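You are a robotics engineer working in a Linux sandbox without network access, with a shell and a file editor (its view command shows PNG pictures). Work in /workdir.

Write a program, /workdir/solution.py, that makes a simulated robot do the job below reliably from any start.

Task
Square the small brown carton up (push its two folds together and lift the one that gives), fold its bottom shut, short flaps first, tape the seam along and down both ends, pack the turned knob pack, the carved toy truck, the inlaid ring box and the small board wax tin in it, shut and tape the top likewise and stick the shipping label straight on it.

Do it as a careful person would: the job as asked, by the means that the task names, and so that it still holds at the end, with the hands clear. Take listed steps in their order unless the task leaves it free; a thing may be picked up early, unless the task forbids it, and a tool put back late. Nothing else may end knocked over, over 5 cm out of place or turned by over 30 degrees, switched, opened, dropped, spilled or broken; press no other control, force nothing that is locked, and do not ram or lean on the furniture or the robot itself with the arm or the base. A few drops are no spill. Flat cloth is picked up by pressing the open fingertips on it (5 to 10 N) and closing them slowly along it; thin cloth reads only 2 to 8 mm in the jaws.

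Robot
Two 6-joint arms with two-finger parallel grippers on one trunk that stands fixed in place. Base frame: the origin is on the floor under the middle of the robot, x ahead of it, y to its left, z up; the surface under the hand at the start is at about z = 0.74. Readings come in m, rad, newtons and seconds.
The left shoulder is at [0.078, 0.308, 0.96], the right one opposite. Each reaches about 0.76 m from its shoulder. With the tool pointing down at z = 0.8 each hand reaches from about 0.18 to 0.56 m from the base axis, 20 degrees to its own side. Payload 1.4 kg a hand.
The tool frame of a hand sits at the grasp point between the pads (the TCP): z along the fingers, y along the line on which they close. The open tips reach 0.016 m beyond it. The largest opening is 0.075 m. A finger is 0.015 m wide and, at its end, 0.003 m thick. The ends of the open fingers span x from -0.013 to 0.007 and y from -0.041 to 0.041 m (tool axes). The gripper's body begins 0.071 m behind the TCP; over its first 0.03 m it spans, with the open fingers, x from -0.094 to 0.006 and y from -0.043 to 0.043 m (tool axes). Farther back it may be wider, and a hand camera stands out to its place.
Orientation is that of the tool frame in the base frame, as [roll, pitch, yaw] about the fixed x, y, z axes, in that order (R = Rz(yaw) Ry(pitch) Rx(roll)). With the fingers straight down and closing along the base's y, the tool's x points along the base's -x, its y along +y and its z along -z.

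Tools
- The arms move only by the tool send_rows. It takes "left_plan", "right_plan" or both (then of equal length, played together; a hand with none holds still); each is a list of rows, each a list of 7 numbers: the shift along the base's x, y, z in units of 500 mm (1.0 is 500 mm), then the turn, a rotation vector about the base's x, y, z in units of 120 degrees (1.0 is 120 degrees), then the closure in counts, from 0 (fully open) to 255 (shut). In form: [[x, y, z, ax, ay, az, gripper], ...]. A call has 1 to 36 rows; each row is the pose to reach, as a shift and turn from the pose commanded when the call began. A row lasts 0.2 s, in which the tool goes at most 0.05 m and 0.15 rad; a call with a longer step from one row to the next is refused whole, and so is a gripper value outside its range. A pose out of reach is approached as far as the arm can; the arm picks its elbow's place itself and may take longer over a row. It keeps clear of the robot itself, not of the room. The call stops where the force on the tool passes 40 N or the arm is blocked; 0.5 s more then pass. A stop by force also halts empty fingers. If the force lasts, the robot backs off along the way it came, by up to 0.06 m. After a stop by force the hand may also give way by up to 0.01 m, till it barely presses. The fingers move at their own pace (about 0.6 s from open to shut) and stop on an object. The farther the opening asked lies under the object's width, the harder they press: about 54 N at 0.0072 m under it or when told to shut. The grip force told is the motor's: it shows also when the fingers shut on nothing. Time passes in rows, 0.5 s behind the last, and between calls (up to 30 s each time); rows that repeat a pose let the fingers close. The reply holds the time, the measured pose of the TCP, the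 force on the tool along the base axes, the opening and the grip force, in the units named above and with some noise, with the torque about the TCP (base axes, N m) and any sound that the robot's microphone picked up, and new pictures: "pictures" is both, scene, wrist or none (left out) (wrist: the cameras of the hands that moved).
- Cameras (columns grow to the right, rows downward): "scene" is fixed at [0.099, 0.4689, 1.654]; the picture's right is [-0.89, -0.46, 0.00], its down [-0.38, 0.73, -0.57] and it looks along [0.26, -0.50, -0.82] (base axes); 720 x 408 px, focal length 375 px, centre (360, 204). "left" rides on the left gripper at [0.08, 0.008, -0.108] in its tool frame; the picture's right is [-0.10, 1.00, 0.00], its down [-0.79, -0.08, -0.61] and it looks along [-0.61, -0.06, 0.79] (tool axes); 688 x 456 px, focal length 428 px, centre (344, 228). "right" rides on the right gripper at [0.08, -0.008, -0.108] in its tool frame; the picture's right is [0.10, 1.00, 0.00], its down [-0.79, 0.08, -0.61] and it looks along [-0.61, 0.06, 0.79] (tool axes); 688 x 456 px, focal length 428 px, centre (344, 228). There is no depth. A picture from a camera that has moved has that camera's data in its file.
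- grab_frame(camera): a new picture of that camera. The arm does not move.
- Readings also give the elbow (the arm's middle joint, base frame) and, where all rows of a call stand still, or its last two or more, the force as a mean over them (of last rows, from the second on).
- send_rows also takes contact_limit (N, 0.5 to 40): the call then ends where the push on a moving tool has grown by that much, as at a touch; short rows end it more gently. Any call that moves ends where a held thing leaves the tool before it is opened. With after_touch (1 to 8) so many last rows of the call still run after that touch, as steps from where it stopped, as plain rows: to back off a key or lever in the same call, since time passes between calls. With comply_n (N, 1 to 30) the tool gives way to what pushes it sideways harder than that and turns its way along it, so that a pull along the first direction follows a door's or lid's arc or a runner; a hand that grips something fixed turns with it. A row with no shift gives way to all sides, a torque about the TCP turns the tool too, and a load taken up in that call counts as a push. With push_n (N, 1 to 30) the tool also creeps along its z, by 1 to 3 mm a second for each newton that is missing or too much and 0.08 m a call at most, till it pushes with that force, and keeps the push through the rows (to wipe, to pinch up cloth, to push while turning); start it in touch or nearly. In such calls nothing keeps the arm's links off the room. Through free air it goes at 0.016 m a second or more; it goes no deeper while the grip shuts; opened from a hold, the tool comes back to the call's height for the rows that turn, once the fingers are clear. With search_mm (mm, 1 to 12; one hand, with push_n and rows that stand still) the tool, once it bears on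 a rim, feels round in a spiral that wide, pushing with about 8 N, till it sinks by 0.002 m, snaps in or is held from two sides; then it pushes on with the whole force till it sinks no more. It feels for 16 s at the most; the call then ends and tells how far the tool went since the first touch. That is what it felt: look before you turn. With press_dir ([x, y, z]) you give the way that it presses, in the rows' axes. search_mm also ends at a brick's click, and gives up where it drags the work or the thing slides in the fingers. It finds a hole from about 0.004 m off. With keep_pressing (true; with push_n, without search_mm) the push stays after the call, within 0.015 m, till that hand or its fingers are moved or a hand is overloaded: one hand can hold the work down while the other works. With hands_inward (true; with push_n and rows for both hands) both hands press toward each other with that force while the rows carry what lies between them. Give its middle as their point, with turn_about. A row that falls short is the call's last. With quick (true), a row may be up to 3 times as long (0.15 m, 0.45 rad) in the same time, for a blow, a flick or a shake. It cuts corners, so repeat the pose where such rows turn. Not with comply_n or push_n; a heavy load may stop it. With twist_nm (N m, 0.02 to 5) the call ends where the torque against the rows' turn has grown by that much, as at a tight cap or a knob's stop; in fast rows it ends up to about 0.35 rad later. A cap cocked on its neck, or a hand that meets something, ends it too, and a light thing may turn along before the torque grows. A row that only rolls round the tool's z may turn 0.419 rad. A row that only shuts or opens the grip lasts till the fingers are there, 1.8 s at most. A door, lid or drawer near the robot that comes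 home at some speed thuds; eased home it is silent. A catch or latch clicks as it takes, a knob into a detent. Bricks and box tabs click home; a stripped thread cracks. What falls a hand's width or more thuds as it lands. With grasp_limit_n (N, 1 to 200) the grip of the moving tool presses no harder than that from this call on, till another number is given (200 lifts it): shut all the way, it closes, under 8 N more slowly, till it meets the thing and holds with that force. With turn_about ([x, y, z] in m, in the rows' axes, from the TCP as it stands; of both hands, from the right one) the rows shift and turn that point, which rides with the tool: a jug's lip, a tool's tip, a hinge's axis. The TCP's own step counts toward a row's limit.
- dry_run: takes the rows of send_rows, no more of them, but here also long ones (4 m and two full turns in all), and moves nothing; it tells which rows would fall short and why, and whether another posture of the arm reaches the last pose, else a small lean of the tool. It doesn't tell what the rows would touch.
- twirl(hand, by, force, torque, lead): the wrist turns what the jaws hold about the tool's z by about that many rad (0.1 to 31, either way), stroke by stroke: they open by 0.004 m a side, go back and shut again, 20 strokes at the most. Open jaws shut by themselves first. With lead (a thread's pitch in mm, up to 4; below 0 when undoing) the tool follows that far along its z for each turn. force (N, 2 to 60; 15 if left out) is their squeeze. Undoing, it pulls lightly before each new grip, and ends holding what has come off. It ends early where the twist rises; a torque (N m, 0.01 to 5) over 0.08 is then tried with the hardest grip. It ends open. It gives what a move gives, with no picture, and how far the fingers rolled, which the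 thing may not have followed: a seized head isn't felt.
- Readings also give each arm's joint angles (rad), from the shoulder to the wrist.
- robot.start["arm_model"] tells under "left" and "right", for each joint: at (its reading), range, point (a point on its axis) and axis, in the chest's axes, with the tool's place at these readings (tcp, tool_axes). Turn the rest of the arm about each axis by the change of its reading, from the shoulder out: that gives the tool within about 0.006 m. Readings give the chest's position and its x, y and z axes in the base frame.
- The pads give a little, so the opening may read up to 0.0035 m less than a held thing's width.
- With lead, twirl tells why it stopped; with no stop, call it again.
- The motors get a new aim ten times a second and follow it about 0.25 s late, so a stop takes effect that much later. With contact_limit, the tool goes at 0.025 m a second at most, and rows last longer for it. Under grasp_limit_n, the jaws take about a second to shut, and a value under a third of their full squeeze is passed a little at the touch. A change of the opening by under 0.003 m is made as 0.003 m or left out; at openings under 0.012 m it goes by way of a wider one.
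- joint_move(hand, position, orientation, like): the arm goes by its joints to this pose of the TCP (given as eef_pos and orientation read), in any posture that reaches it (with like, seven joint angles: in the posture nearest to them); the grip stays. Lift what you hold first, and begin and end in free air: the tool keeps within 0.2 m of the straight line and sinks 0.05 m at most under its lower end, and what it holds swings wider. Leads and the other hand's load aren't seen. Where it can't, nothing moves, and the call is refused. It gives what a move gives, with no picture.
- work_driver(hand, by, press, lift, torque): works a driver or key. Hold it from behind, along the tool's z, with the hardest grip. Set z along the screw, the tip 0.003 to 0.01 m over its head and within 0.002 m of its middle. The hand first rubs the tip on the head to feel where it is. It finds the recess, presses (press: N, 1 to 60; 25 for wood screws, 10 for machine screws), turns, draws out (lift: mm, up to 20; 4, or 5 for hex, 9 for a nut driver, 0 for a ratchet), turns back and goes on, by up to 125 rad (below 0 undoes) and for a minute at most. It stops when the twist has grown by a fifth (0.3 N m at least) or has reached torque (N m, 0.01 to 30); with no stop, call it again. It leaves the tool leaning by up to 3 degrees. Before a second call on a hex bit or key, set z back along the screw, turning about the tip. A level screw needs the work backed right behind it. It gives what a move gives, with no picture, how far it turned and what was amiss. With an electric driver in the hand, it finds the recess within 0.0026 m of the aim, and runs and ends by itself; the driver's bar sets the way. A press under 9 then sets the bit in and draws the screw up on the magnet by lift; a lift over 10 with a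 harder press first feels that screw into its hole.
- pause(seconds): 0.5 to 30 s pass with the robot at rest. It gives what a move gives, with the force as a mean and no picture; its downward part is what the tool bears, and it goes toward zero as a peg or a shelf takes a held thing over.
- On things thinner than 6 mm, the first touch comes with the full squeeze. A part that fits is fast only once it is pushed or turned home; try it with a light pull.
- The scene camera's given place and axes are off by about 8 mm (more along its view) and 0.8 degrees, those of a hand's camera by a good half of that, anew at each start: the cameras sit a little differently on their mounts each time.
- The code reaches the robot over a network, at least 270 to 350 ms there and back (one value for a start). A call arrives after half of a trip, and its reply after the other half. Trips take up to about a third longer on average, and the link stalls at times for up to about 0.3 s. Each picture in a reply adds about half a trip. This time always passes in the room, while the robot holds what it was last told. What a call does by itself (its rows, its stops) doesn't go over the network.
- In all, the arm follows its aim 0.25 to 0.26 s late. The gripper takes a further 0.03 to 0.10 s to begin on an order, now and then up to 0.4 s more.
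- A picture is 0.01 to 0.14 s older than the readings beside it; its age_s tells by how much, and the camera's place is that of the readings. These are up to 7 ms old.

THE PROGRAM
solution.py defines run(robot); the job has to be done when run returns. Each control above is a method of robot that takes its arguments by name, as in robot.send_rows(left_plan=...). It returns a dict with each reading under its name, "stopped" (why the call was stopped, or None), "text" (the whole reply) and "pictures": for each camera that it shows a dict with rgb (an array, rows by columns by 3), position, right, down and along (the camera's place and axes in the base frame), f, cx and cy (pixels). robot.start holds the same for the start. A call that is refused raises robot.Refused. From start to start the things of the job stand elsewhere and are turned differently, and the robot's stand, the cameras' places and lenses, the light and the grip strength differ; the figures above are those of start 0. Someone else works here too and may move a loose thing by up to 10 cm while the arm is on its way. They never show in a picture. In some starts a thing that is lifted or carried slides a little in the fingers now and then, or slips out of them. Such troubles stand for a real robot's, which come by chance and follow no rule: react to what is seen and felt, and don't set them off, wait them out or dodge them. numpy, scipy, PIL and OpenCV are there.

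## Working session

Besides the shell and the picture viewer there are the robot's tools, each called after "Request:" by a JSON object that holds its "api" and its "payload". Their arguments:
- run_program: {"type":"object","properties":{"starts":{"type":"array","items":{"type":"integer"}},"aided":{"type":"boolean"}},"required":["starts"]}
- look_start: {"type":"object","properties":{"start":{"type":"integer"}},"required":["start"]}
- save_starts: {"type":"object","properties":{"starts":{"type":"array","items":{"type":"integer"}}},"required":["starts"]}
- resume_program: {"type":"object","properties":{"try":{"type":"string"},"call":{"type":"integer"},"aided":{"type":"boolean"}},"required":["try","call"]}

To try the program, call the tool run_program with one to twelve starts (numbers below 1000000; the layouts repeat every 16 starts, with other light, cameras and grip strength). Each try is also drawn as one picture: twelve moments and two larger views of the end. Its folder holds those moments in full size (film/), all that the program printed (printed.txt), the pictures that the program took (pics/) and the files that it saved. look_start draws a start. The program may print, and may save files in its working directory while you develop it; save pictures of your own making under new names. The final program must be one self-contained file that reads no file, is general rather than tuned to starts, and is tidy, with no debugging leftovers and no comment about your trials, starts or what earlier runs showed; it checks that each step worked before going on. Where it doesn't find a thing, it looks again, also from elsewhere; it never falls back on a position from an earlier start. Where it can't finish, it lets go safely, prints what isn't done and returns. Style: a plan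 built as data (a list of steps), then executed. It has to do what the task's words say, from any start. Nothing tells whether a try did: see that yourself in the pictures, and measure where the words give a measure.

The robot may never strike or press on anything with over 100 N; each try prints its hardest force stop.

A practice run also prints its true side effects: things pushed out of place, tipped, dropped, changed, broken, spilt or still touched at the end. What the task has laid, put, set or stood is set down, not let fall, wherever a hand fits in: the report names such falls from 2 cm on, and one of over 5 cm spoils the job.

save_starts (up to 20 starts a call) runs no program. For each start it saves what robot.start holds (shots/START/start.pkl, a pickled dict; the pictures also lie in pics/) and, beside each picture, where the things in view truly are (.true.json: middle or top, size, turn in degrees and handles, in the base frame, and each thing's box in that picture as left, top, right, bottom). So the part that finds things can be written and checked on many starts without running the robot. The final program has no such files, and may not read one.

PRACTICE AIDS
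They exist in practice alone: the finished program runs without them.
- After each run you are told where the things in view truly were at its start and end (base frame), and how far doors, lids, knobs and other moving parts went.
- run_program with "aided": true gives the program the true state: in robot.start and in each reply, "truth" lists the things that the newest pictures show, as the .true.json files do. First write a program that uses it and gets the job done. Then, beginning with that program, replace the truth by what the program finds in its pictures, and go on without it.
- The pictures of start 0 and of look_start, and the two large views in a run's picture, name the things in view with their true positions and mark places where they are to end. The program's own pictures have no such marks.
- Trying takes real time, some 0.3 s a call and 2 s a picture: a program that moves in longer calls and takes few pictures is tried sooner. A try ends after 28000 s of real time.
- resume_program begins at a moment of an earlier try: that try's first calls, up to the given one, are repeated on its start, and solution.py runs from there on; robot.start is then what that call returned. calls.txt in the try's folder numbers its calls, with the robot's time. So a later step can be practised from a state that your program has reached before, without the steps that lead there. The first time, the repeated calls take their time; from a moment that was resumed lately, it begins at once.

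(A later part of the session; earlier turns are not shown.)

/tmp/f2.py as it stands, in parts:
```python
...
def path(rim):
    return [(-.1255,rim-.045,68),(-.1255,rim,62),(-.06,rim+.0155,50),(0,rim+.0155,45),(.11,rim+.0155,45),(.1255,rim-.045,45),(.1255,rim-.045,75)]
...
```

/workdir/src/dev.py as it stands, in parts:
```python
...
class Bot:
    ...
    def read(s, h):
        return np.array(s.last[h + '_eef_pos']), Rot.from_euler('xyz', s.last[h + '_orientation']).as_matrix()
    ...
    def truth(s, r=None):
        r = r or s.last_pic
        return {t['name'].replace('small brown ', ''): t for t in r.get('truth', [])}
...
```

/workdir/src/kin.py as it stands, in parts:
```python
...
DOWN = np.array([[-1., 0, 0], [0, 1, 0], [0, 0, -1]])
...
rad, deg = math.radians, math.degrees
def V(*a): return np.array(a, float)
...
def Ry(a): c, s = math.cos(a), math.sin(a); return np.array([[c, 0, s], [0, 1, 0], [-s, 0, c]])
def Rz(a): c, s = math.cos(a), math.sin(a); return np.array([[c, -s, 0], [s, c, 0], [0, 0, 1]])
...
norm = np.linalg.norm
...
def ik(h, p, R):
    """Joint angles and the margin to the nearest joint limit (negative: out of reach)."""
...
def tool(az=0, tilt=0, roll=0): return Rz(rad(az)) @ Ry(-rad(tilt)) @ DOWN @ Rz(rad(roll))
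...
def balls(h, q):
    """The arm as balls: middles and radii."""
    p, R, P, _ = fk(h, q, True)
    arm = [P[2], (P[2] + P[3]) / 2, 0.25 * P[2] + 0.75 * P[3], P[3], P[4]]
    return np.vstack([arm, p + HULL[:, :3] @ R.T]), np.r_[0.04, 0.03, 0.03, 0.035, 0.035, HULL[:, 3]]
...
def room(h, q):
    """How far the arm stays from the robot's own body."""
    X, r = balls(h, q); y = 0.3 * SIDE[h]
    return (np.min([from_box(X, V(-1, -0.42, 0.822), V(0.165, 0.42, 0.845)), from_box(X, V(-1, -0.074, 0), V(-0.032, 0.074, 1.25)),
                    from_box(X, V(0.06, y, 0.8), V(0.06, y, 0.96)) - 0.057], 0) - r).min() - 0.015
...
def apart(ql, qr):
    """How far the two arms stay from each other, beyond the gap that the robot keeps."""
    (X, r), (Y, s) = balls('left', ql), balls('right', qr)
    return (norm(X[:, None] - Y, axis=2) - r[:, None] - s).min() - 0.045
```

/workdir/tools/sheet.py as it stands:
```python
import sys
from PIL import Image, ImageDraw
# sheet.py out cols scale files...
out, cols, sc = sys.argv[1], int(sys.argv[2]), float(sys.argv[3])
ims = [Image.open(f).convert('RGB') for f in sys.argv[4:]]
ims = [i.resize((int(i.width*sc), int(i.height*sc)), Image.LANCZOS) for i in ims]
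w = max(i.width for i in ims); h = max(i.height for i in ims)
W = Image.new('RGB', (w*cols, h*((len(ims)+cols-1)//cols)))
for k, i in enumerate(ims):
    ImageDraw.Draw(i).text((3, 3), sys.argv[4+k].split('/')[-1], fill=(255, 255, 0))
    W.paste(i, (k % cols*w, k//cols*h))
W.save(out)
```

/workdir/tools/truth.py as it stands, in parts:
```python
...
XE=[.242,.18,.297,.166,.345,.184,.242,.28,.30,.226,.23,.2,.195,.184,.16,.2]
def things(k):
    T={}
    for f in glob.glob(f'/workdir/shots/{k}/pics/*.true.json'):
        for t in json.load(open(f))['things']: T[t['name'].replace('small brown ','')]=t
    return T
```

View /workdir/pics/a.png

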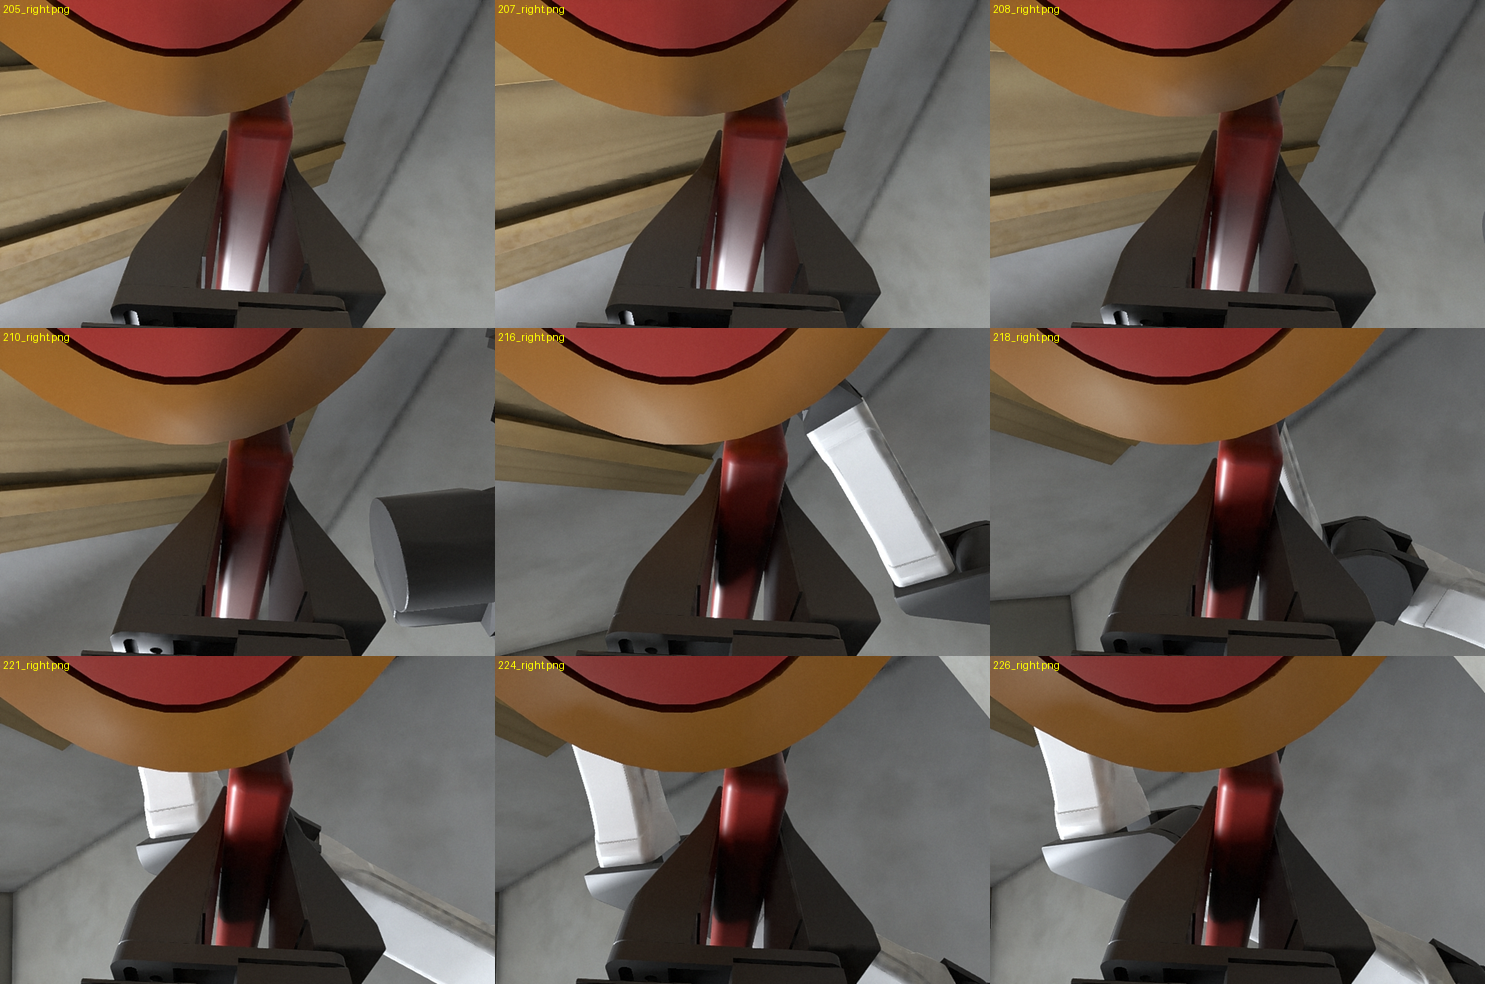

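```bash
cd /workdir; ls runs/039_start9/pics runs/042_start9/pics runs/043_start9/pics runs/049_start9/pics | grep -v json; python3 tools/sheet.py pics/a.png 3 0.7 $(ls runs/039_start9/pics/*left.png | tail -3) runs/042_start9/pics/*left.png runs/042_start9/pics/*right.png runs/043_start9/pics/*right.png
```

```text
runs/039_start9/pics:
214_scene.png
218_left.png
220_left.png
222_left.png
228_left.png
230_left.png
231_scene.png

runs/042_start9/pics:
234_scene.png
243_left.png
243_right.png
243_scene.png

runs/043_start9/pics:
234_scene.png
260_right.png

runs/049_start9/pics:
287_scene.png
294_scene.png
```

View /workdir/pics/a.png

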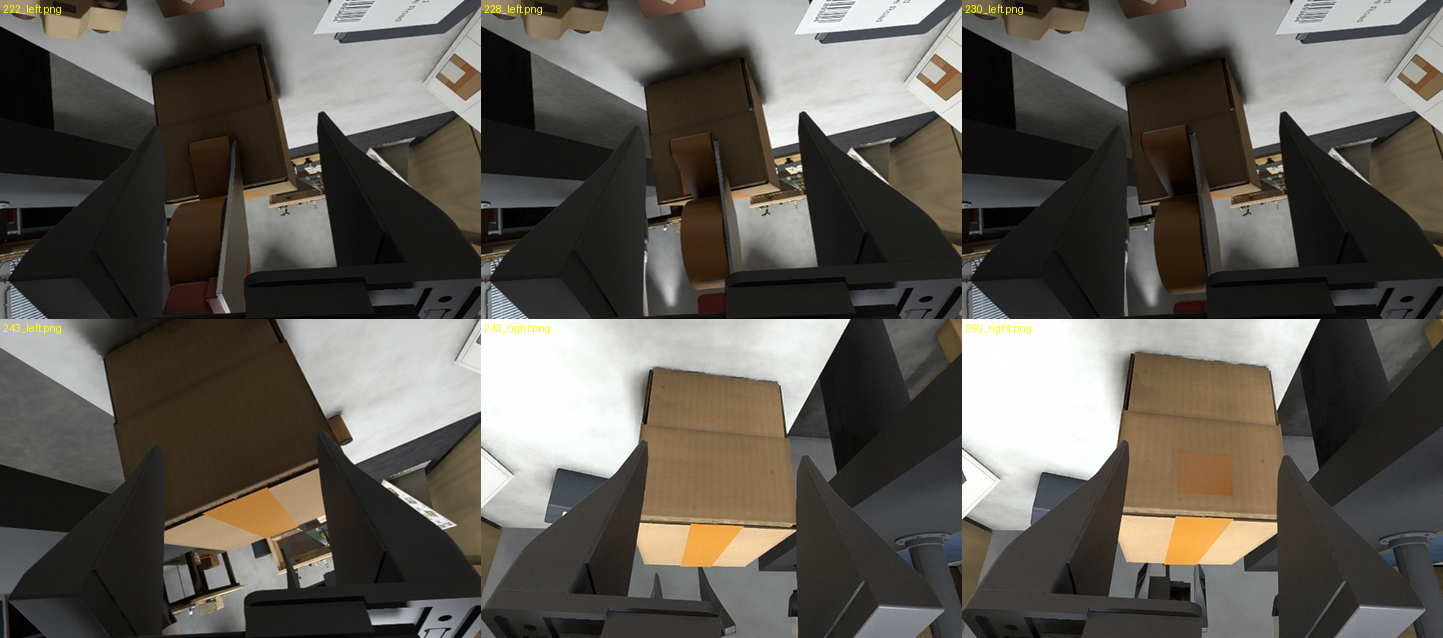

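```bash
mkdir -p /tmp/s; cd /workdir; cat > /tmp/s/t1.py <<'EOF'
import sys, itertools
exec(open('/workdir/src/kin.py').read())
TIP = V(-0.002, 0, 0.016)
UP = V(0, 0, 1); ROLLER = V(0.151, -0.052, 0.029); GRASP = V(-0.055, -0.018, 0.025)
def gunR(d, i):
    i = rad(i); x = -d * math.cos(i) - UP * math.sin(i); y = -d * math.sin(i) + UP * math.cos(i)
    return np.array([x, y, np.cross(x, y)]).T
GUN = np.array([[.04,.008,.029,.058],[.151,-.052,.029,.03],[.1,-.03,.02,.03],[-.04,-.018,.025,.02],[-.09,-.018,.025,.02],[-.145,-.018,.025,.022]])
def right(O,C,x,z,i,G):
    R=gunR(-C[:,0],i); p=O+C@V(x,0,z)/1000-R@ROLLER
    q,m=ik('right',p+R@GRASP,R@G)
    return q,min(m/4,room('right',q)),p+GUN[:,:3]@R.T
LOPT=[(a,t,r) for t in (15,30) for a in range(-150,31,30) for r in (-90,-45,0,45,90)]
def left(O,C,xs,ys,H,states):
    best=(-1,)
    for x in xs:
      for y in ys:
        for a,t,r in LOPT:
            R=tool(a,t,r); q,m=ik('left',O+C@V(x,y,H)/1000-R@TIP,R)
            s=m/4
            if s<best[0] or m<0: continue
            s=min(s,room('left',q)); X,rr=balls('left',q)
            for qr,g in states:
                if s<best[0]: break
                s=min(s,apart(q,qr),(norm(X[:,None]-g,axis=2)-rr[:,None]-GUN[:,3]).min())
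            if s>best[0]: best=(s,x,y,a,t,r)
    return best
def score(cx,cy,az,H,G):
    O=V(cx,cy,.74); C=Rz(rad(az-180)); out=[]
    def best(pts,I): return max(((min(right(O,C,x,z,i,G)[1] for x,z in pts),i) for i in I))
    ms,i_s=best([(126,H-55),(126,H+10)],(70,80,90,100))
    mf,i_f=best([(-126,H-55),(-126,H+10),(-100,H+12)],(25,35,45,55,65))
    mm=min(right(O,C,x,H+12,i_s+(i_f-i_s)*(110-x)/220,G)[1] for x in (60,0,-60))
    m=min(ms,mf,mm)
    if m<0.005: return m,
    st=[right(O,C,x,z,i_s,G) for x,z in [(126,H-55),(126,H+10),(60,H+12)]]
    l1=left(O,C,(-70,-40),(0,),H,[(s[0],s[2]) for s in st])
    st=[right(O,C,x,z,i_f,G) for x,z in [(-126,H-55),(-126,H+10),(-105,H+12)]]
    l2=left(O,C,(-60,-20,20),(0,40),H,[(s[0],s[2]) for s in st])
    return min(m,l1[0],l2[0]),round(m*1000),i_s,i_f,(round(l1[0]*1000),*l1[1:]),(round(l2[0]*1000),*l2[1:])
if __name__=='__main__':
  H=int(sys.argv[1])
  for name,G in (('rev',DOWN@Rz(math.pi)),('rev30',Ry(-rad(30))@DOWN@Rz(math.pi)),('norm',DOWN),('norm30',Ry(-rad(30))@DOWN)):
    for cx in (0.34,0.40,0.46):
        r=[(score(cx,cy,az,H,G),cy,az) for cy in (-0.2,-0.15,-0.1,-0.05) for az in (90,105,120,135,150,165)]
        r.sort(key=lambda a:-a[0][0])
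        for s,cy,az in r[:3]:
            if s[0]>-0.03: print(name,cx,cy,az,round(s[0]*1000),*s[1:])
EOF
(time python3 /tmp/s/t1.py 180) > /tmp/s/o1 2>&1 & python3 /tmp/s/t1.py 108 > /tmp/s/o2 2>&1; wait; cat /tmp/s/o1; echo; cat /tmp/s/o2
```

```text
rev 0.34 -0.05 165 54 54 70 65 (91, -70, 0, -60, 30, 90) (63, 20, 40, -90, 30, -45)
rev 0.34 -0.1 165 39 39 70 65 (91, -70, 0, -60, 30, 90) (63, 20, 40, -90, 30, -45)
rev 0.34 -0.05 150 36 68 90 65 (100, -70, 0, -30, 30, -45) (36, 20, 40, -120, 30, -45)
rev 0.4 -0.05 165 63 66 70 65 (91, -70, 0, -60, 30, 90) (63, 20, 40, -90, 30, -45)
rev 0.4 -0.1 165 43 49 70 65 (91, -70, 0, -60, 30, 90) (43, 20, 40, -90, 30, -45)
rev 0.4 -0.05 150 30 93 80 65 (100, -70, 0, -30, 30, -45) (30, 20, 40, -90, 30, -45)
rev 0.46 -0.05 165 27 88 70 65 (89, -70, 0, -30, 30, 90) (27, -20, 40, -90, 30, -45)
rev 0.46 -0.1 165 22 71 70 65 (91, -70, 0, -60, 30, 90) (22, 20, 40, -60, 30, 0)
rev 0.46 -0.05 150 17 110 70 65 (87, -70, 0, -60, 30, -90) (17, -20, 40, -90, 30, -45)
rev30 0.34 -0.1 165 63 78 70 65 (90, -70, 0, -60, 30, 90) (63, 20, 40, -90, 30, -45)
rev30 0.34 -0.05 165 63 70 80 65 (99, -70, 0, -30, 30, 90) (63, 20, 40, -90, 30, -45)
rev30 0.34 -0.15 165 47 47 70 65 (90, -70, 0, -60, 30, 90) (63, 20, 40, -90, 30, -45)
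rev30 0.4 -0.05 165 63 125 70 65 (90, -70, 0, -60, 30, 90) (63, 20, 40, -90, 30, -45)
rev30 0.4 -0.1 165 43 112 70 65 (90, -70, 0, -60, 30, 90) (43, 20, 40, -90, 30, -45)
rev30 0.4 -0.05 150 32 104 70 65 (94, -70, 0, -60, 30, 90) (32, 20, 40, -90, 30, -45)
rev30 0.46 -0.05 165 27 73 70 65 (85, -70, 0, -30, 30, 90) (27, -20, 40, -90, 30, -45)
rev30 0.46 -0.1 165 22 81 70 65 (90, -70, 0, -60, 30, 90) (22, 20, 40, -60, 30, 0)
rev30 0.46 -0.05 150 20 142 70 65 (86, -70, 0, -30, 30, -90) (20, -20, 40, -90, 30, -45)
norm30 0.34 -0.2 165 28 38 70 65 (90, -70, 0, -60, 30, 90) (28, -60, 40, -120, 30, -90)
norm30 0.4 -0.2 165 9 38 70 65 (90, -70, 0, -60, 30, 90) (9, -60, 40, -90, 30, -90)
norm30 0.46 -0.2 165 -4 34 70 65 (90, -70, 0, -60, 30, 90) (-4, -60, 40, -60, 30, -45)
norm30 0.46 -0.15 165 -18
norm30 0.46 -0.1 165 -20

real	0m9.841s
user	0m9.489s
sys	0m0.083s

rev 0.34 -0.05 150 42 42 90 65 (96, -70, 0, -90, 30, 0) (57, 20, 40, -120, 30, -45)
rev 0.34 -0.15 135 36 36 90 55 (98, -70, 0, -90, 30, 0) (39, -20, 40, -120, 30, -45)
rev 0.34 -0.1 135 27 42 100 65 (100, -70, 0, -90, 30, 0) (27, -20, 40, -120, 30, -45)
rev 0.4 -0.05 150 35 59 80 65 (99, -70, 0, -60, 30, 45) (35, 20, 40, -90, 30, -45)
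rev 0.4 -0.1 150 23 23 70 65 (92, -70, 0, -60, 30, 90) (35, 20, 40, -90, 30, -45)
rev 0.4 -0.05 165 21 21 70 65 (87, -70, 0, -60, 30, 90) (63, 20, 40, -90, 30, -45)
rev 0.46 -0.05 165 37 56 70 65 (89, -70, 0, -30, 30, 90) (37, 20, 40, -90, 30, -45)
rev 0.46 -0.05 150 27 83 80 65 (100, -70, 0, -30, 30, -45) (27, -60, 40, -120, 30, -90)
rev 0.46 -0.1 165 27 30 70 65 (91, -70, 0, -60, 30, 90) (27, -20, 40, -90, 30, -45)
rev30 0.34 -0.05 165 64 70 90 65 (89, -70, 0, -90, 30, 0) (64, 20, 40, -120, 30, -45)
rev30 0.34 -0.1 150 59 61 90 65 (96, -70, 0, -90, 30, 0) (59, 20, 40, -120, 30, -45)
rev30 0.34 -0.05 150 59 59 100 65 (96, -70, 0, -90, 30, 0) (61, 20, 40, -120, 30, -45)
rev30 0.4 -0.05 165 63 104 80 65 (98, -70, 0, -60, 30, 45) (63, 20, 40, -90, 30, -45)
rev30 0.4 -0.1 165 63 86 80 65 (98, -70, 0, -60, 30, 45) (63, 20, 40, -90, 30, -45)
rev30 0.4 -0.1 150 35 101 90 65 (99, -70, 0, -60, 30, 45) (35, 20, 40, -90, 30, -45)
rev30 0.46 -0.05 165 37 119 70 65 (85, -70, 0, -30, 30, 90) (37, 20, 40, -90, 30, -45)
rev30 0.46 -0.05 150 27 121 80 65 (100, -70, 0, -30, 30, -45) (27, -60, 40, -120, 30, -90)
rev30 0.46 -0.1 165 27 104 70 65 (90, -70, 0, -60, 30, 90) (27, -20, 40, -90, 30, -45)
norm30 0.34 -0.2 165 -20
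norm30 0.4 -0.2 165 21 21 80 65 (98, -70, 0, -60, 30, 45) (27, -20, 40, -90, 30, -45)
norm30 0.46 -0.2 165 9 34 70 65 (90, -70, 0, -60, 30, 90) (9, -60, 40, -90, 30, -90)
```

```bash
cd /workdir; cat tools/truth.py; python3 - <<'EOF'
import sys; sys.path.insert(0,'tools')
import truth
for k in range(16):
    T=truth.things(k)
    def f(n):
        t=[v for m,v in T.items() if n in m]
        if not t: return n[:4]+' -'
        t=t[0]; c=t.get('centre'); return f"{n[:4]} {c[0]*1000:.0f},{c[1]*1000:.0f},{t.get('yaw',0):.0f}"
    print(k,truth.XE[k],*[f(n) for n in ('leaflet','feeder','gun','knob','truck','ring','tin')],sep=' | ')
T=truth.things(9); print([v for m,v in T.items() if 'leaflet' in m or 'label' in m])
EOF
```

```text
import json,glob,numpy as np,math
XE=[.242,.18,.297,.166,.345,.184,.242,.28,.30,.226,.23,.2,.195,.184,.16,.2]
def things(k):
    T={}
    for f in glob.glob(f'/workdir/shots/{k}/pics/*.true.json'):
        for t in json.load(open(f))['things']: T[t['name'].replace('small brown ','')]=t
    return T
0 | 0.242 | leaf - | feed 619,38,-102 | gun - | knob 447,208,-175 | truc 492,17,97 | ring 363,-55,-13 | tin 323,85,-37
1 | 0.18 | leaf 714,-252,-86 | feed 497,31,-66 | gun - | knob 403,174,168 | truc 285,207,125 | ring 349,29,31 | tin 249,34,-74
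2 | 0.297 | leaf - | feed - | gun - | knob 403,207,122 | truc 490,38,-88 | ring 458,-61,90 | tin 343,-40,71
3 | 0.166 | leaf 665,-323,-87 | feed 514,-10,-88 | gun - | knob 520,119,-159 | truc 278,-17,30 | ring 394,2,-19 | tin 284,165,-17
4 | 0.345 | leaf - | feed - | gun - | knob 507,102,6 | truc 375,83,-32 | ring 643,96,84 | tin 384,-74,106
5 | 0.184 | leaf - | feed 545,77,-101 | gun - | knob 393,264,19 | truc 366,133,-175 | ring 390,-49,95 | tin 306,38,174
6 | 0.242 | leaf - | feed 554,63,-108 | gun - | knob 580,222,-155 | truc 362,194,-80 | ring 465,209,36 | tin 345,81,-18
7 | 0.28 | leaf - | feed - | gun - | knob 542,285,-17 | truc 421,213,-109 | ring 456,74,-75 | tin 356,52,-132
8 | 0.3 | leaf - | feed 665,26,-102 | gun - | knob 491,68,-153 | truc 386,133,-110 | ring 560,164,139 | tin 309,-29,-174
9 | 0.226 | leaf - | feed 599,95,-115 | gun - | knob 320,332,-18 | truc 323,158,-51 | ring 426,146,-104 | tin 573,263,-50
10 | 0.23 | leaf - | feed 613,66,-125 | gun 459,-375,2 | knob 471,86,-10 | truc 350,192,-113 | ring 432,170,179 | tin 433,332,-27
11 | 0.2 | leaf - | feed 568,-10,-75 | gun - | knob 455,115,-174 | truc 394,197,-9 | ring 397,-7,8 | tin 550,129,169
12 | 0.195 | leaf - | feed 526,81,-118 | gun 429,-498,14 | knob 512,284,112 | truc 283,240,55 | ring 346,79,-87 | tin 411,236,-77
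13 | 0.184 | leaf - | feed 531,25,-59 | gun - | knob 492,197,-53 | truc 309,204,162 | ring 356,40,169 | tin 272,62,69
14 | 0.16 | leaf - | feed 523,168,-102 | gun - | knob 352,358,138 | truc 207,358,-7 | ring 360,177,94 | tin 265,121,78
15 | 0.2 | leaf - | feed 622,133,-103 | gun - | knob 485,249,-161 | truc 359,179,120 | ring 450,106,-100 | tin 312,304,66
[{'name': 'shipping label', 'centre': [0.575, 0.106, 0.815], 'size': [0.076, 0.114, 0.0], 'yaw': -115.0, 'tilt': 0, 'foot_top_z': [0.814, 0.816], 'box': [233, 297, 330, 396]}, {'name': 'label feeder', 'centre': [0.599, 0.095, 0.777], 'size': [0.12, 0.118, 0.075], 'yaw': -115.0, 'tilt': 0, 'foot_top_z': [0.74, 0.815], 'box': [232, 266, 343, 413]}]
```

View /workdir/pics/lay.png

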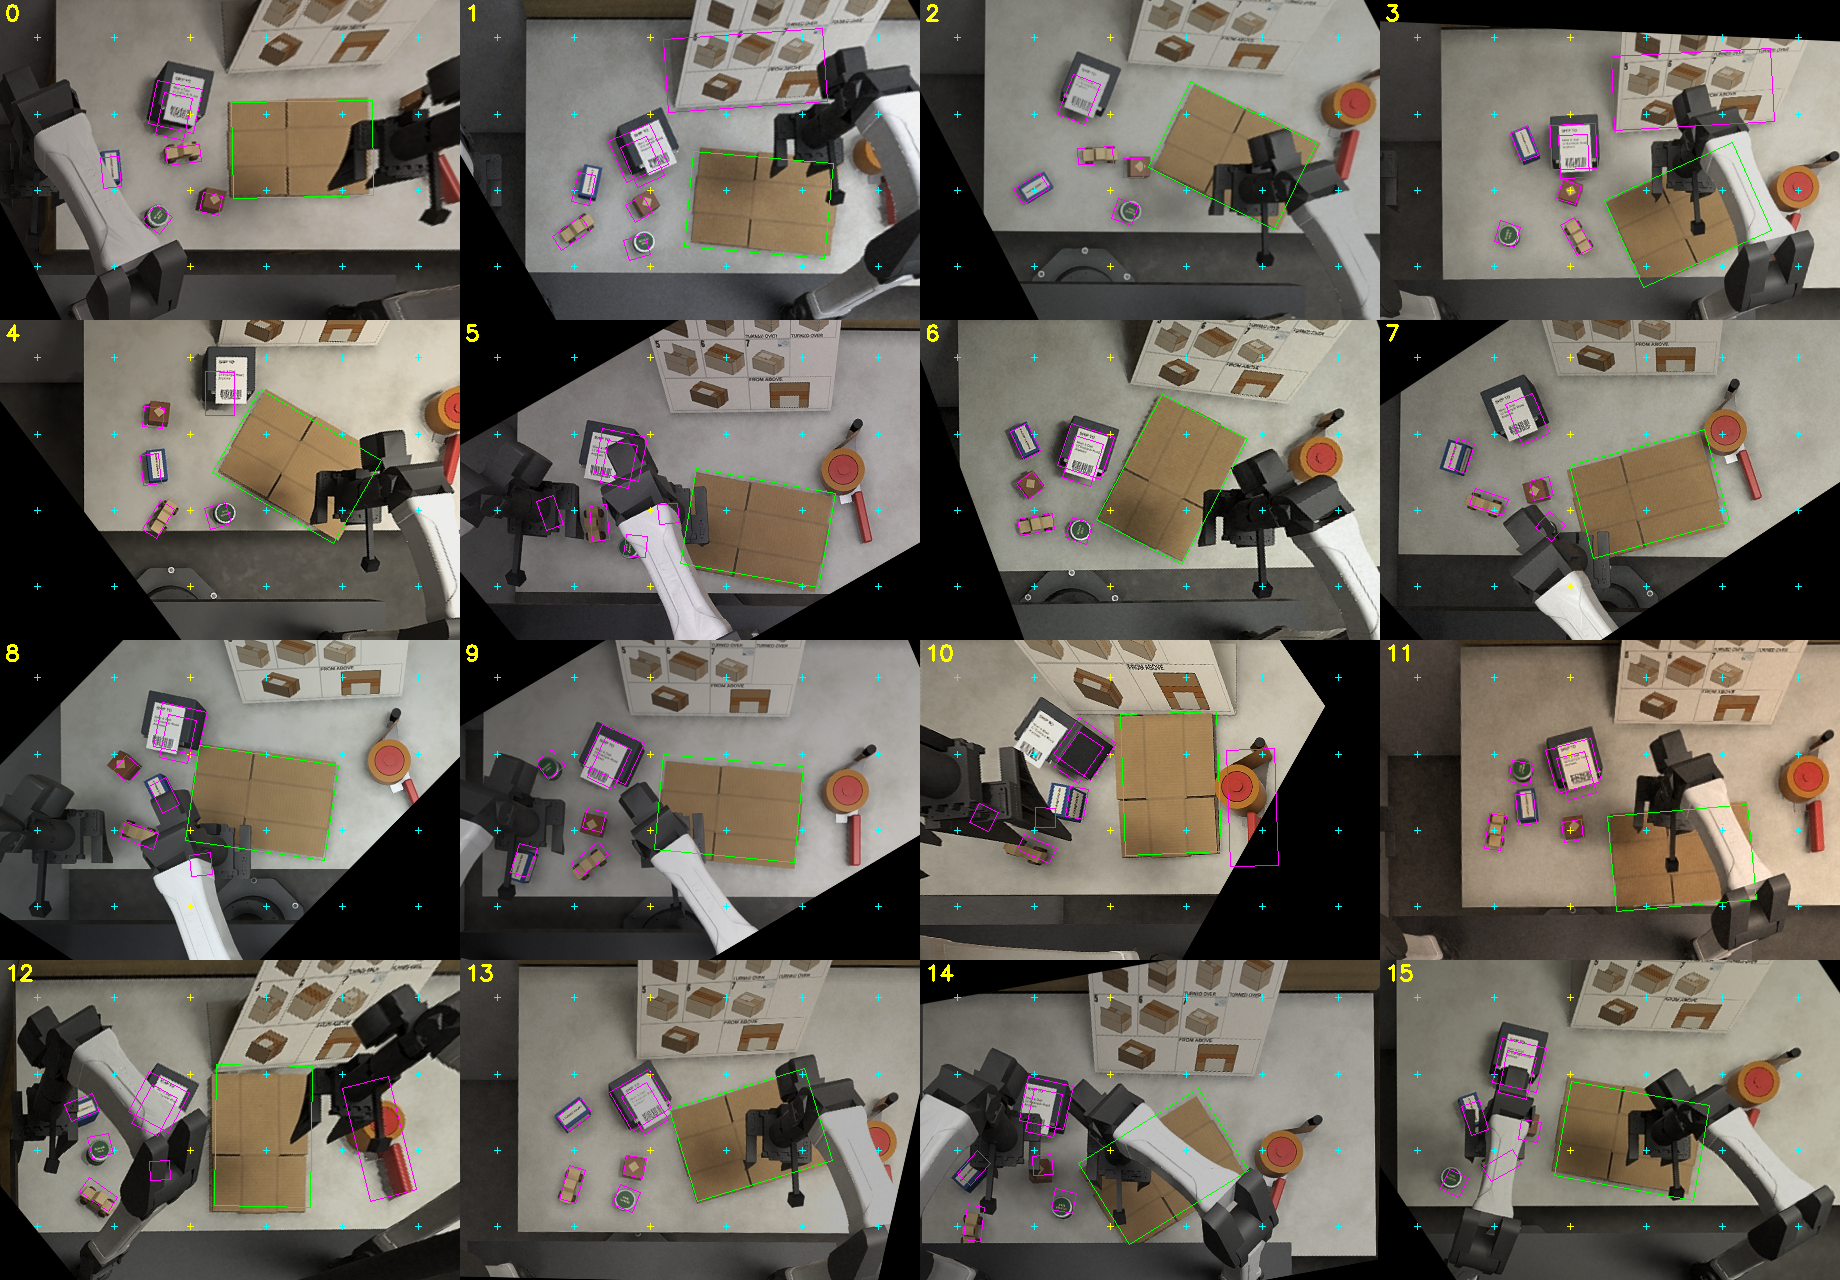

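```bash
cd /workdir; for e in e8 e10 e11 e12 e13 e24 e25; do echo "== $e"; cat src/$e.py; done; cat tools/body.py | head -40
```

```text
== e8
def make(robot): return Dev(robot, 9, ('017_start9', 31))
def main(b):
    b.frame((0.489, -0.120, 0.74), -93); W, F = b.W, b.F
    Rr = b.C @ Ry(rad(25)) @ Rz(rad(90)) @ DOWN
    def arc(a, f=0, y=-30, out=0):
        r = rad(a); return Way(W(110 + 150 * math.cos(r) + (6 + out) * math.sin(r) - 4, y, max(4, 3 + 150 * math.sin(r) - out * math.cos(r) - 18)), Rr, F=F(-f * math.sin(r) - f * 0.5, 0, f * math.cos(r) * 0.5))
    b.move(right=Way(W(190, -30, 150)), hold=1)
    b.move(left=Way(W(65, -172, 8), F=F(2, -5, -7)), step=0.01, hold=1)
    b.move(left=Way(b.left.pose()[0], F=(0, 0, -8)), step=0.01, hold=1)
    b.pic()
    b.move(right=Way(W(190, -60, 150)), hold=1)
    if 'carton' in b.T: b.frame((*b.T['carton']['centre'][:2], 0.74), b.T['carton']['yaw'])
    Rr = b.C @ Ry(rad(25)) @ Rz(rad(90)) @ DOWN
    for top in (128, 134):
        b.move(right=[arc(a, 2) for a in np.arange(75, top + 1, 5)] + [arc(top, 2)], step=0.015, hold=2)
        b.move(right=[arc(a, 0) for a in np.arange(top, 72, -5)], step=0.015, hold=4)
    b.move(right=Way(), hold=30)
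== e10
def make(robot): return Dev(robot, 9, ('022_start9', 44))
def pinch(C, rho, g, roll):
    z = V(1, 0, 0); x = V(0, -1, 0)
    return C @ Rx(rad(rho)) @ np.c_[x, np.cross(z, x), z] @ Ry(rad(-g)) @ Rz(rad(roll))
O3 = V(0, 0, 0)
def main(b):
    b.frame((0.491, -0.127, 0.74), -96); W, F = b.W, b.F
    R = pinch(b.C, -18, 45, 180)
    b.move(left=Way(W(-100, -150, 280), None, 120), right=Way(V(0.36, -0.42, 0.99), tool(-20, 30), joints=True))
    b.move(left=Way(W(-80, -190, 200), R, 120, pt=O3, joints=True))
    b.move(left=Way(W(-45, -165, 156), R, pt=O3), hold=1); b.settle('left')
    b.pic('left')
    b.move(left=Way(W(8, -114, 155), R, pt=O3), step=0.015, hold=1)
    b.move(left=Way(grip=255, pt=O3), hold=3)
    def at(x, y, yaw, a, r, up=0):
        C = Rz(rad(yaw)); low = 0.126 * math.sin(rad(a)) + 0.0785 * math.cos(rad(a))
        return Way(V(x, y, 0.74 + low + up) + C @ Rx(rad(-a)) @ V(0, -0.114, 0.077), pinch(C, r, 45, 180), pt=O3)
    b.move(left=at(0.40, -0.125, -90, 0, -18), step=0.015, hold=1)
    for a, r in ((20, -25), (40, -42), (60, -66), (75, -80), (90, -90)):
        b.move(left=at(0.40 - a / 90 * 0.05, -0.125, -90, a, r), step=0.015, hold=1)
    b.pic()
    b.move(left=Way(grip=120, pt=O3), hold=3)
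    p, R = b.left.goal(O3)
    b.move(left=Way(p - R[:, 2] * 0.06, pt=O3), hold=1)
    b.pic()
== e11
def make(robot): return Dev(robot, 9, ('029_start9', 74))
def Free(h, p, R, *a, pt=TIP, **k): return Way(p, ease(h, p, R, pt), *a, pt=pt, **k)
O3 = V(0, 0, 0)
def main(b):
    b.frame((0.358, -0.108, 0.74), -90); W, F = b.W, b.F
    def lean_out(h, a, fwd=0): return b.C @ Rx(rad(fwd)) @ Rz(rad(0 if h == 'left' else 180)) @ tool(0, a)
    def short(h, phi, y, r=55, out=4, f=0):
        a = rad(phi); x = 110 - r * math.sin(a) + (out + 3.5) * math.cos(a); z = 173 + r * math.cos(a) + out * math.sin(a)
        R = b.C @ Ry(-SIDE[h] * rad(np.interp(phi, (0, 110), (25, 10)))) @ tool(90)
        return Free(h, W(-SIDE[h] * x, y, z), R, 255, F=F(SIDE[h] * f * math.cos(a), 0, -f * math.sin(a)))
    def deep(h, phi, f, r=50):
        a = rad(phi); x = 110 - r * math.sin(a) + 5 * math.cos(a); z = 173 + r * math.cos(a) + 4 * math.sin(a)
        return Free(h, W(-SIDE[h] * x, 0, z), lean_out(h, np.interp(phi, (90, 160), (30, 5))), 255, F=F(SIDE[h] * f * math.cos(a), 0, -f * math.sin(a)))
    b.move(right=Free('right', W(90, 0, 250), lean_out('right', 30), joints=True))
    b.move(right=[deep('right', a, 3) for a in range(75, 136, 15)], step=0.015, hold=1)
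    for a in (145, 155, 165):
        b.move(right=deep('right', a, 4), hold=1)
    b.move(right=Way(F=F(3, 0, -2)), hold=15)
    b.move(right=[deep('right', a, 0) for a in range(150, 59, -15)], step=0.015, hold=1)
== e12
def make(robot): return Dev(robot, 9, ('032_start9', 96))
def main(b):
    W, F = b.W, b.F; stand_frame(b)
    b.move(left=Way(grip=255), hold=3)
    b.move(left=Way(F=(0, 0, -3)), right=Way(grip=120, pt=O3), hold=3)
    b.move(right=Way(W(100, -77, 295), pt=O3))
    stand_frame(b)
    Rn = b.C @ Ry(rad(15)) @ tool(90, 5)
    def near(phi, f):
        a = rad(phi); s = rad(max(phi, 30)); n = max(phi, 30)
        y = -75 + 75 * math.sin(a) - 22 * math.sin(s) - 8 * math.cos(s); z = 176.5 + 75 * math.cos(a) - 22 * math.cos(s) + 4 * math.sin(s)
        G = F(0, f * math.cos(s), -f * math.sin(s))
        return dict(right=Free('right', W(35, y, z), Rn, 255, F=G), left=Way(F=V(-G[0], -G[1], -4)))
    def seq(*L): return {h: [w[h] for w in L] for h in HANDS}
    b.move(right=[Free('right', W(60, -115, 280), Rn, 255, joints=True), near(-12, 0)['right']], hold=1); b.settle('right')
    for a0, a1 in ((0, 15), (15, 30), (30, 45), (45, 60), (60, 90)):
        b.move(**seq(*[near(a, min(a, 15) / 15 * 6) for a in range(a0, a1 + 1, 15)]), step=0.012, hold=1)
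    b.pic()
    p0, R0 = b.left.goal(O3); H = W(0, 0, 0) + b.F(0, (b.C.T @ (p0 - b.O))[1], 0.1765)
    def far(phi, f):
        Q = b.C @ Rx(rad(phi)) @ b.C.T
        return Way(H + Q @ (p0 - H), Q @ R0, pt=O3, F=(0, 0, -f))
    for a in (15, 30, 45, 60):
        b.move(left=far(a, 4), step=0.012, turn=0.06, hold=1)
    b.pic()
== e13
def make(robot): return Dev(robot, 9, ('032_start9', 96))
def main(b):
    W, F = b.W, b.F; stand_frame(b)
    b.move(left=Way(b.left.goal(O3)[0] + V(0, 0, 0.06), pt=O3), right=Way(grip=120, pt=O3), hold=2)
    b.move(right=Way(W(100, -77, 295), pt=O3))
    stand_frame(b); H = 176.5
    def at(h, phi, back=0, f=0, grip=None, **k):
        s, a, x, r = (-1, 75, -100, 45) if h == 'left' else (1, 58, 100, 54)
        R = lean_out(b, h, a, s * phi); p = W(x, s * (76.8 - r * math.sin(rad(phi))), H + r * math.cos(rad(phi)))
        return Way(p - R[:, 2] * back / 1000, R, grip, F=(0, 0, -f), pt=O3, **k)
    b.move(left=Way(W(-150, 0, 300), lean_out(b, 'left', 60), pt=O3, joints=True), right=Free('right', W(130, 30, 295), lean_out(b, 'right', 45), pt=O3, joints=True))
    b.move(**{h: at(h, 0, 45, grip=120, joints=True) for h in HANDS}, hold=1); b.settle(*HANDS)
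    b.move(**{h: at(h, 0) for h in HANDS}, hold=1); b.settle(*HANDS)
    b.move(**{h: Way(grip=255, pt=O3) for h in HANDS}, hold=4)
    for l, r in ((15, 15), (30, 30), (45, 35), (65, 35), (82, 35), (82, 55), (82, 70)):
        b.move(left=[at('left', (l + l0) / 2 if 'l0' in dir() else l / 2, f=2), at('left', l, f=2)], right=at('right', r, f=2), step=0.012, turn=0.08, hold=1); l0 = l
    b.move(left=Way(pt=O3, F=(0, 0, -2)), hold=15)
    b.pic()
    b.move(right=[at('right', a) for a in (55, 42)], step=0.012, turn=0.08)
    b.move(right=at('right', 42, grip=200), hold=2)
    b.move(right=at('right', 42, 60))
    b.move(left=[at('left', a) for a in (65, 50)], step=0.012, turn=0.08)
    b.move(left=at('left', 50, grip=200), hold=2)
    b.move(left=at('left', 50, 60))
    b.pic()
== e24
def make(robot): return Dev(robot, 9, ('048_start9', 219))
def main(b):
    stand_frame(b); W, F = b.W, b.F; b.mute = ('carton left bottom flap', 'carton right bottom flap', 'carton left wall', 'carton right wall', 'carton back bottom flap', 'carton front bottom flap')
    yaw0 = b.T['carton']['yaw']; c0 = W(0, -48, 0)
    def at(h, c, yaw, z, rho, out=0, f=0, back=0, **k):
        C = Rz(rad(yaw)); R = C @ Rx(rad(rho)) @ Rz(rad(0 if h == 'left' else 180)) @ tool(0, 45, -90 * SIDE[h])
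        pt = V(-0.002, 0.0375, 0.016); pt[1] *= -np.sign(R[:, 1] @ C[:, 0] * SIDE[h])
        return Way(V(*c[:2], 0.74 + z / 1000) - C[:, 0] * SIDE[h] * (0.1135 + out / 1000) - R[:, 2] * back / 1000, R, 0, F=C[:, 0] * SIDE[h] * f, pt=pt, **k)
    both = lambda *a, **k: {h: at(h, *a, **k) for h in HANDS}
    b.move(**both(c0, yaw0, 190, 30, 70, joints=True), hold=1)
    b.move(**both(c0, yaw0, 120, 50, 70), hold=1)
    b.move(**both(c0, yaw0, 120, 50, 15), hold=1)
    b.move(**both(c0, yaw0, 120, 50, 0, 2), step=0.01, hold=1)
    b.move(**both(c0, yaw0, 120, 50, 0, 7), step=0.01, hold=2); b.pic()
    c1 = V(0.41, -0.12)
    for t in (15, 30, 45, 60, 75, 90):
        k = t / 90; z = 126 * math.sin(rad(t)) + 120 * math.cos(rad(t)) + 12 * math.sin(rad(2 * t))
        b.move(**both(c0[:2] + (c1 - c0[:2]) * k, yaw0 + (-90 - yaw0) * k, z, 50 - t * 0.72, 0, 7), step=0.012, turn=0.08)
    b.pic()
    b.move(**both(c1, -90, 125, -15, 0, 0), hold=1)
    b.move(**both(c1, -90, 130, -15, 15, 0), hold=1)
    b.move(**both(c1, -90, 220, 10, 50, 0), hold=1)
== e25
def make(robot): return Dev(robot, 9)
def main(b):
    b.quiet = True; b.move(left=Way(V(0.3, 0.3, 0.98), DOWN, joints=True))
    s = 1
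    for g, tilt, roll, f in ((0, 0, 0, 6), (255, 0, 0, 6), (0, 15, 0, 6), (255, 15, 0, 6), (0, 30, 0, 6), (0, -12, 0, 6), (150, 0, 8, 6), (0, 0, 0, 12)):
        t = b.T.get('carton') or b.T['carton left wall']; b.frame((*b.T['carton']['centre'][:2], 0.74), b.T['carton']['yaw']); c0 = V(*b.T['carton']['centre']); y0 = b.T['carton']['yaw']
        R = Rx(rad(roll)) @ tool(0, tilt); p = b.W(100, -20, 0)
        b.move(right=Way(p + V(0, 0, 0.03), R, g, joints=True), hold=1)
        b.move(right=Way(p + V(0, 0, 0.008), F=(0, 0, -f)), step=0.01, hold=1); p0 = b.right.pose()[0]; c0 = V(*b.T['carton']['centre'])
        b.move(right=Way(p + V(0, -0.025 * s, 0.008), F=(0, -s * f * 0.4, -f)), step=0.01, hold=1); s = -s
        print(g, tilt, roll, f, 'hand', fmt((b.right.pose()[0] - p0) * 1000), 'z', f'{p0[2]*1000-740:.0f}', 'F', fmt(b.right.exerts()), 'carton', fmt((V(*b.T['carton']['centre']) - c0) * 1000), b.T['carton']['yaw'] - y0)
        b.move(right=Way(b.right.pose()[0] + V(0, 0, 0.025)))
import sys,re; sys.path.insert(0,'/workdir/src')
from kin import *
from scipy.optimize import least_squares, minimize
D=pickle.load(open('/workdir/runs/019_start9/id.pkl','rb'))
free=[];hit=[];why={}
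for way,r in D:
    m=re.search(r'\(row (\d+): ([^;]*);',r['text'])
    n=36
    if m:
        why[m.group(2)]=why.get(m.group(2),0)+1; n=int(m.group(1))-1
        if 'body' in m.group(2): hit.append(ik('left',*way[n])[0])
    free+=[ik('left',*way[k])[0] for k in range(max(0,n-3),n)]
print(why,len(free),len(hit))
def pts(q):
    p,R,P,_=fk('left',q,True)
    return np.array([P[2],(P[2]+P[3])/2,0.25*P[2]+0.75*P[3],P[3],P[4],p+R@V(-0.044,0,-0.125),p+R@V(-0.044,0,-0.085),p+R@V(-0.08,0,-0.085),p+R@V(0,0,-0.085),p+R@V(-0.044,0.03,-0.085),p+R@V(-0.044,-0.03,-0.085),p+R@V(0.08,0.008,-0.108),p+R@V(0.04,0.008,-0.12),p+R@V(-0.02,0,-0.04),p+R@V(0,0,0.01)])
F=np.array([pts(q) for q in free]);H=np.array([pts(q) for q in hit])

from scipy.optimize import differential_evolution
R0=V(.04,.03,.03,.035,.035,.033,.03,.015,.012,.015,.015,.02,.008,.015,.004)
def box(X,lo,hi):
    d=np.maximum(lo-X,X-hi); return norm(np.maximum(d,0),axis=-1)+np.minimum(d.max(-1),0)
def clear(X,b):
    return np.stack([box(X,V(-1,-b[3],b[1]),V(b[0],b[3],b[2])),box(X,V(-1,-b[6],0),V(b[5],b[6],b[7])), box(X,V(0.06,0.3,0.8),V(0.06,0.3,0.96))-b[8]]).min(0)-R0-b[4]
def cost(b): return np.log1p((np.r_[np.minimum(clear(F,b).min(1),0),np.maximum(clear(H,b).min(1),0)*2]/0.004)**2).sum()
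s=differential_evolution(cost,[(0.1,0.3),(0.7,0.95),(0.8,1.0),(0.3,0.6),(0,0.03),(-0.1,0.15),(0.01,0.2),(1.0,1.6),(0.02,0.08)],seed=1,maxiter=90,popsize=10,tol=1e-3); print(s.x.round(3),s.fun)
a=s.x
c=clear(H,a); print(np.sort(c.min(1)*1000).round()[::3]); f=clear(F,a); print(np.sort(f.min(1)*1000).round()[:40:2],f.argmin(1)[np.argsort(f.min(1))[:20]])
for i in np.argsort(-c.min(1))[:8]: print(round(c[i].min()*1000),hit[i].round(2),[tuple((H[i,k]*1000).round().astype(int).tolist()) for k in (3,4,11,14)])
```

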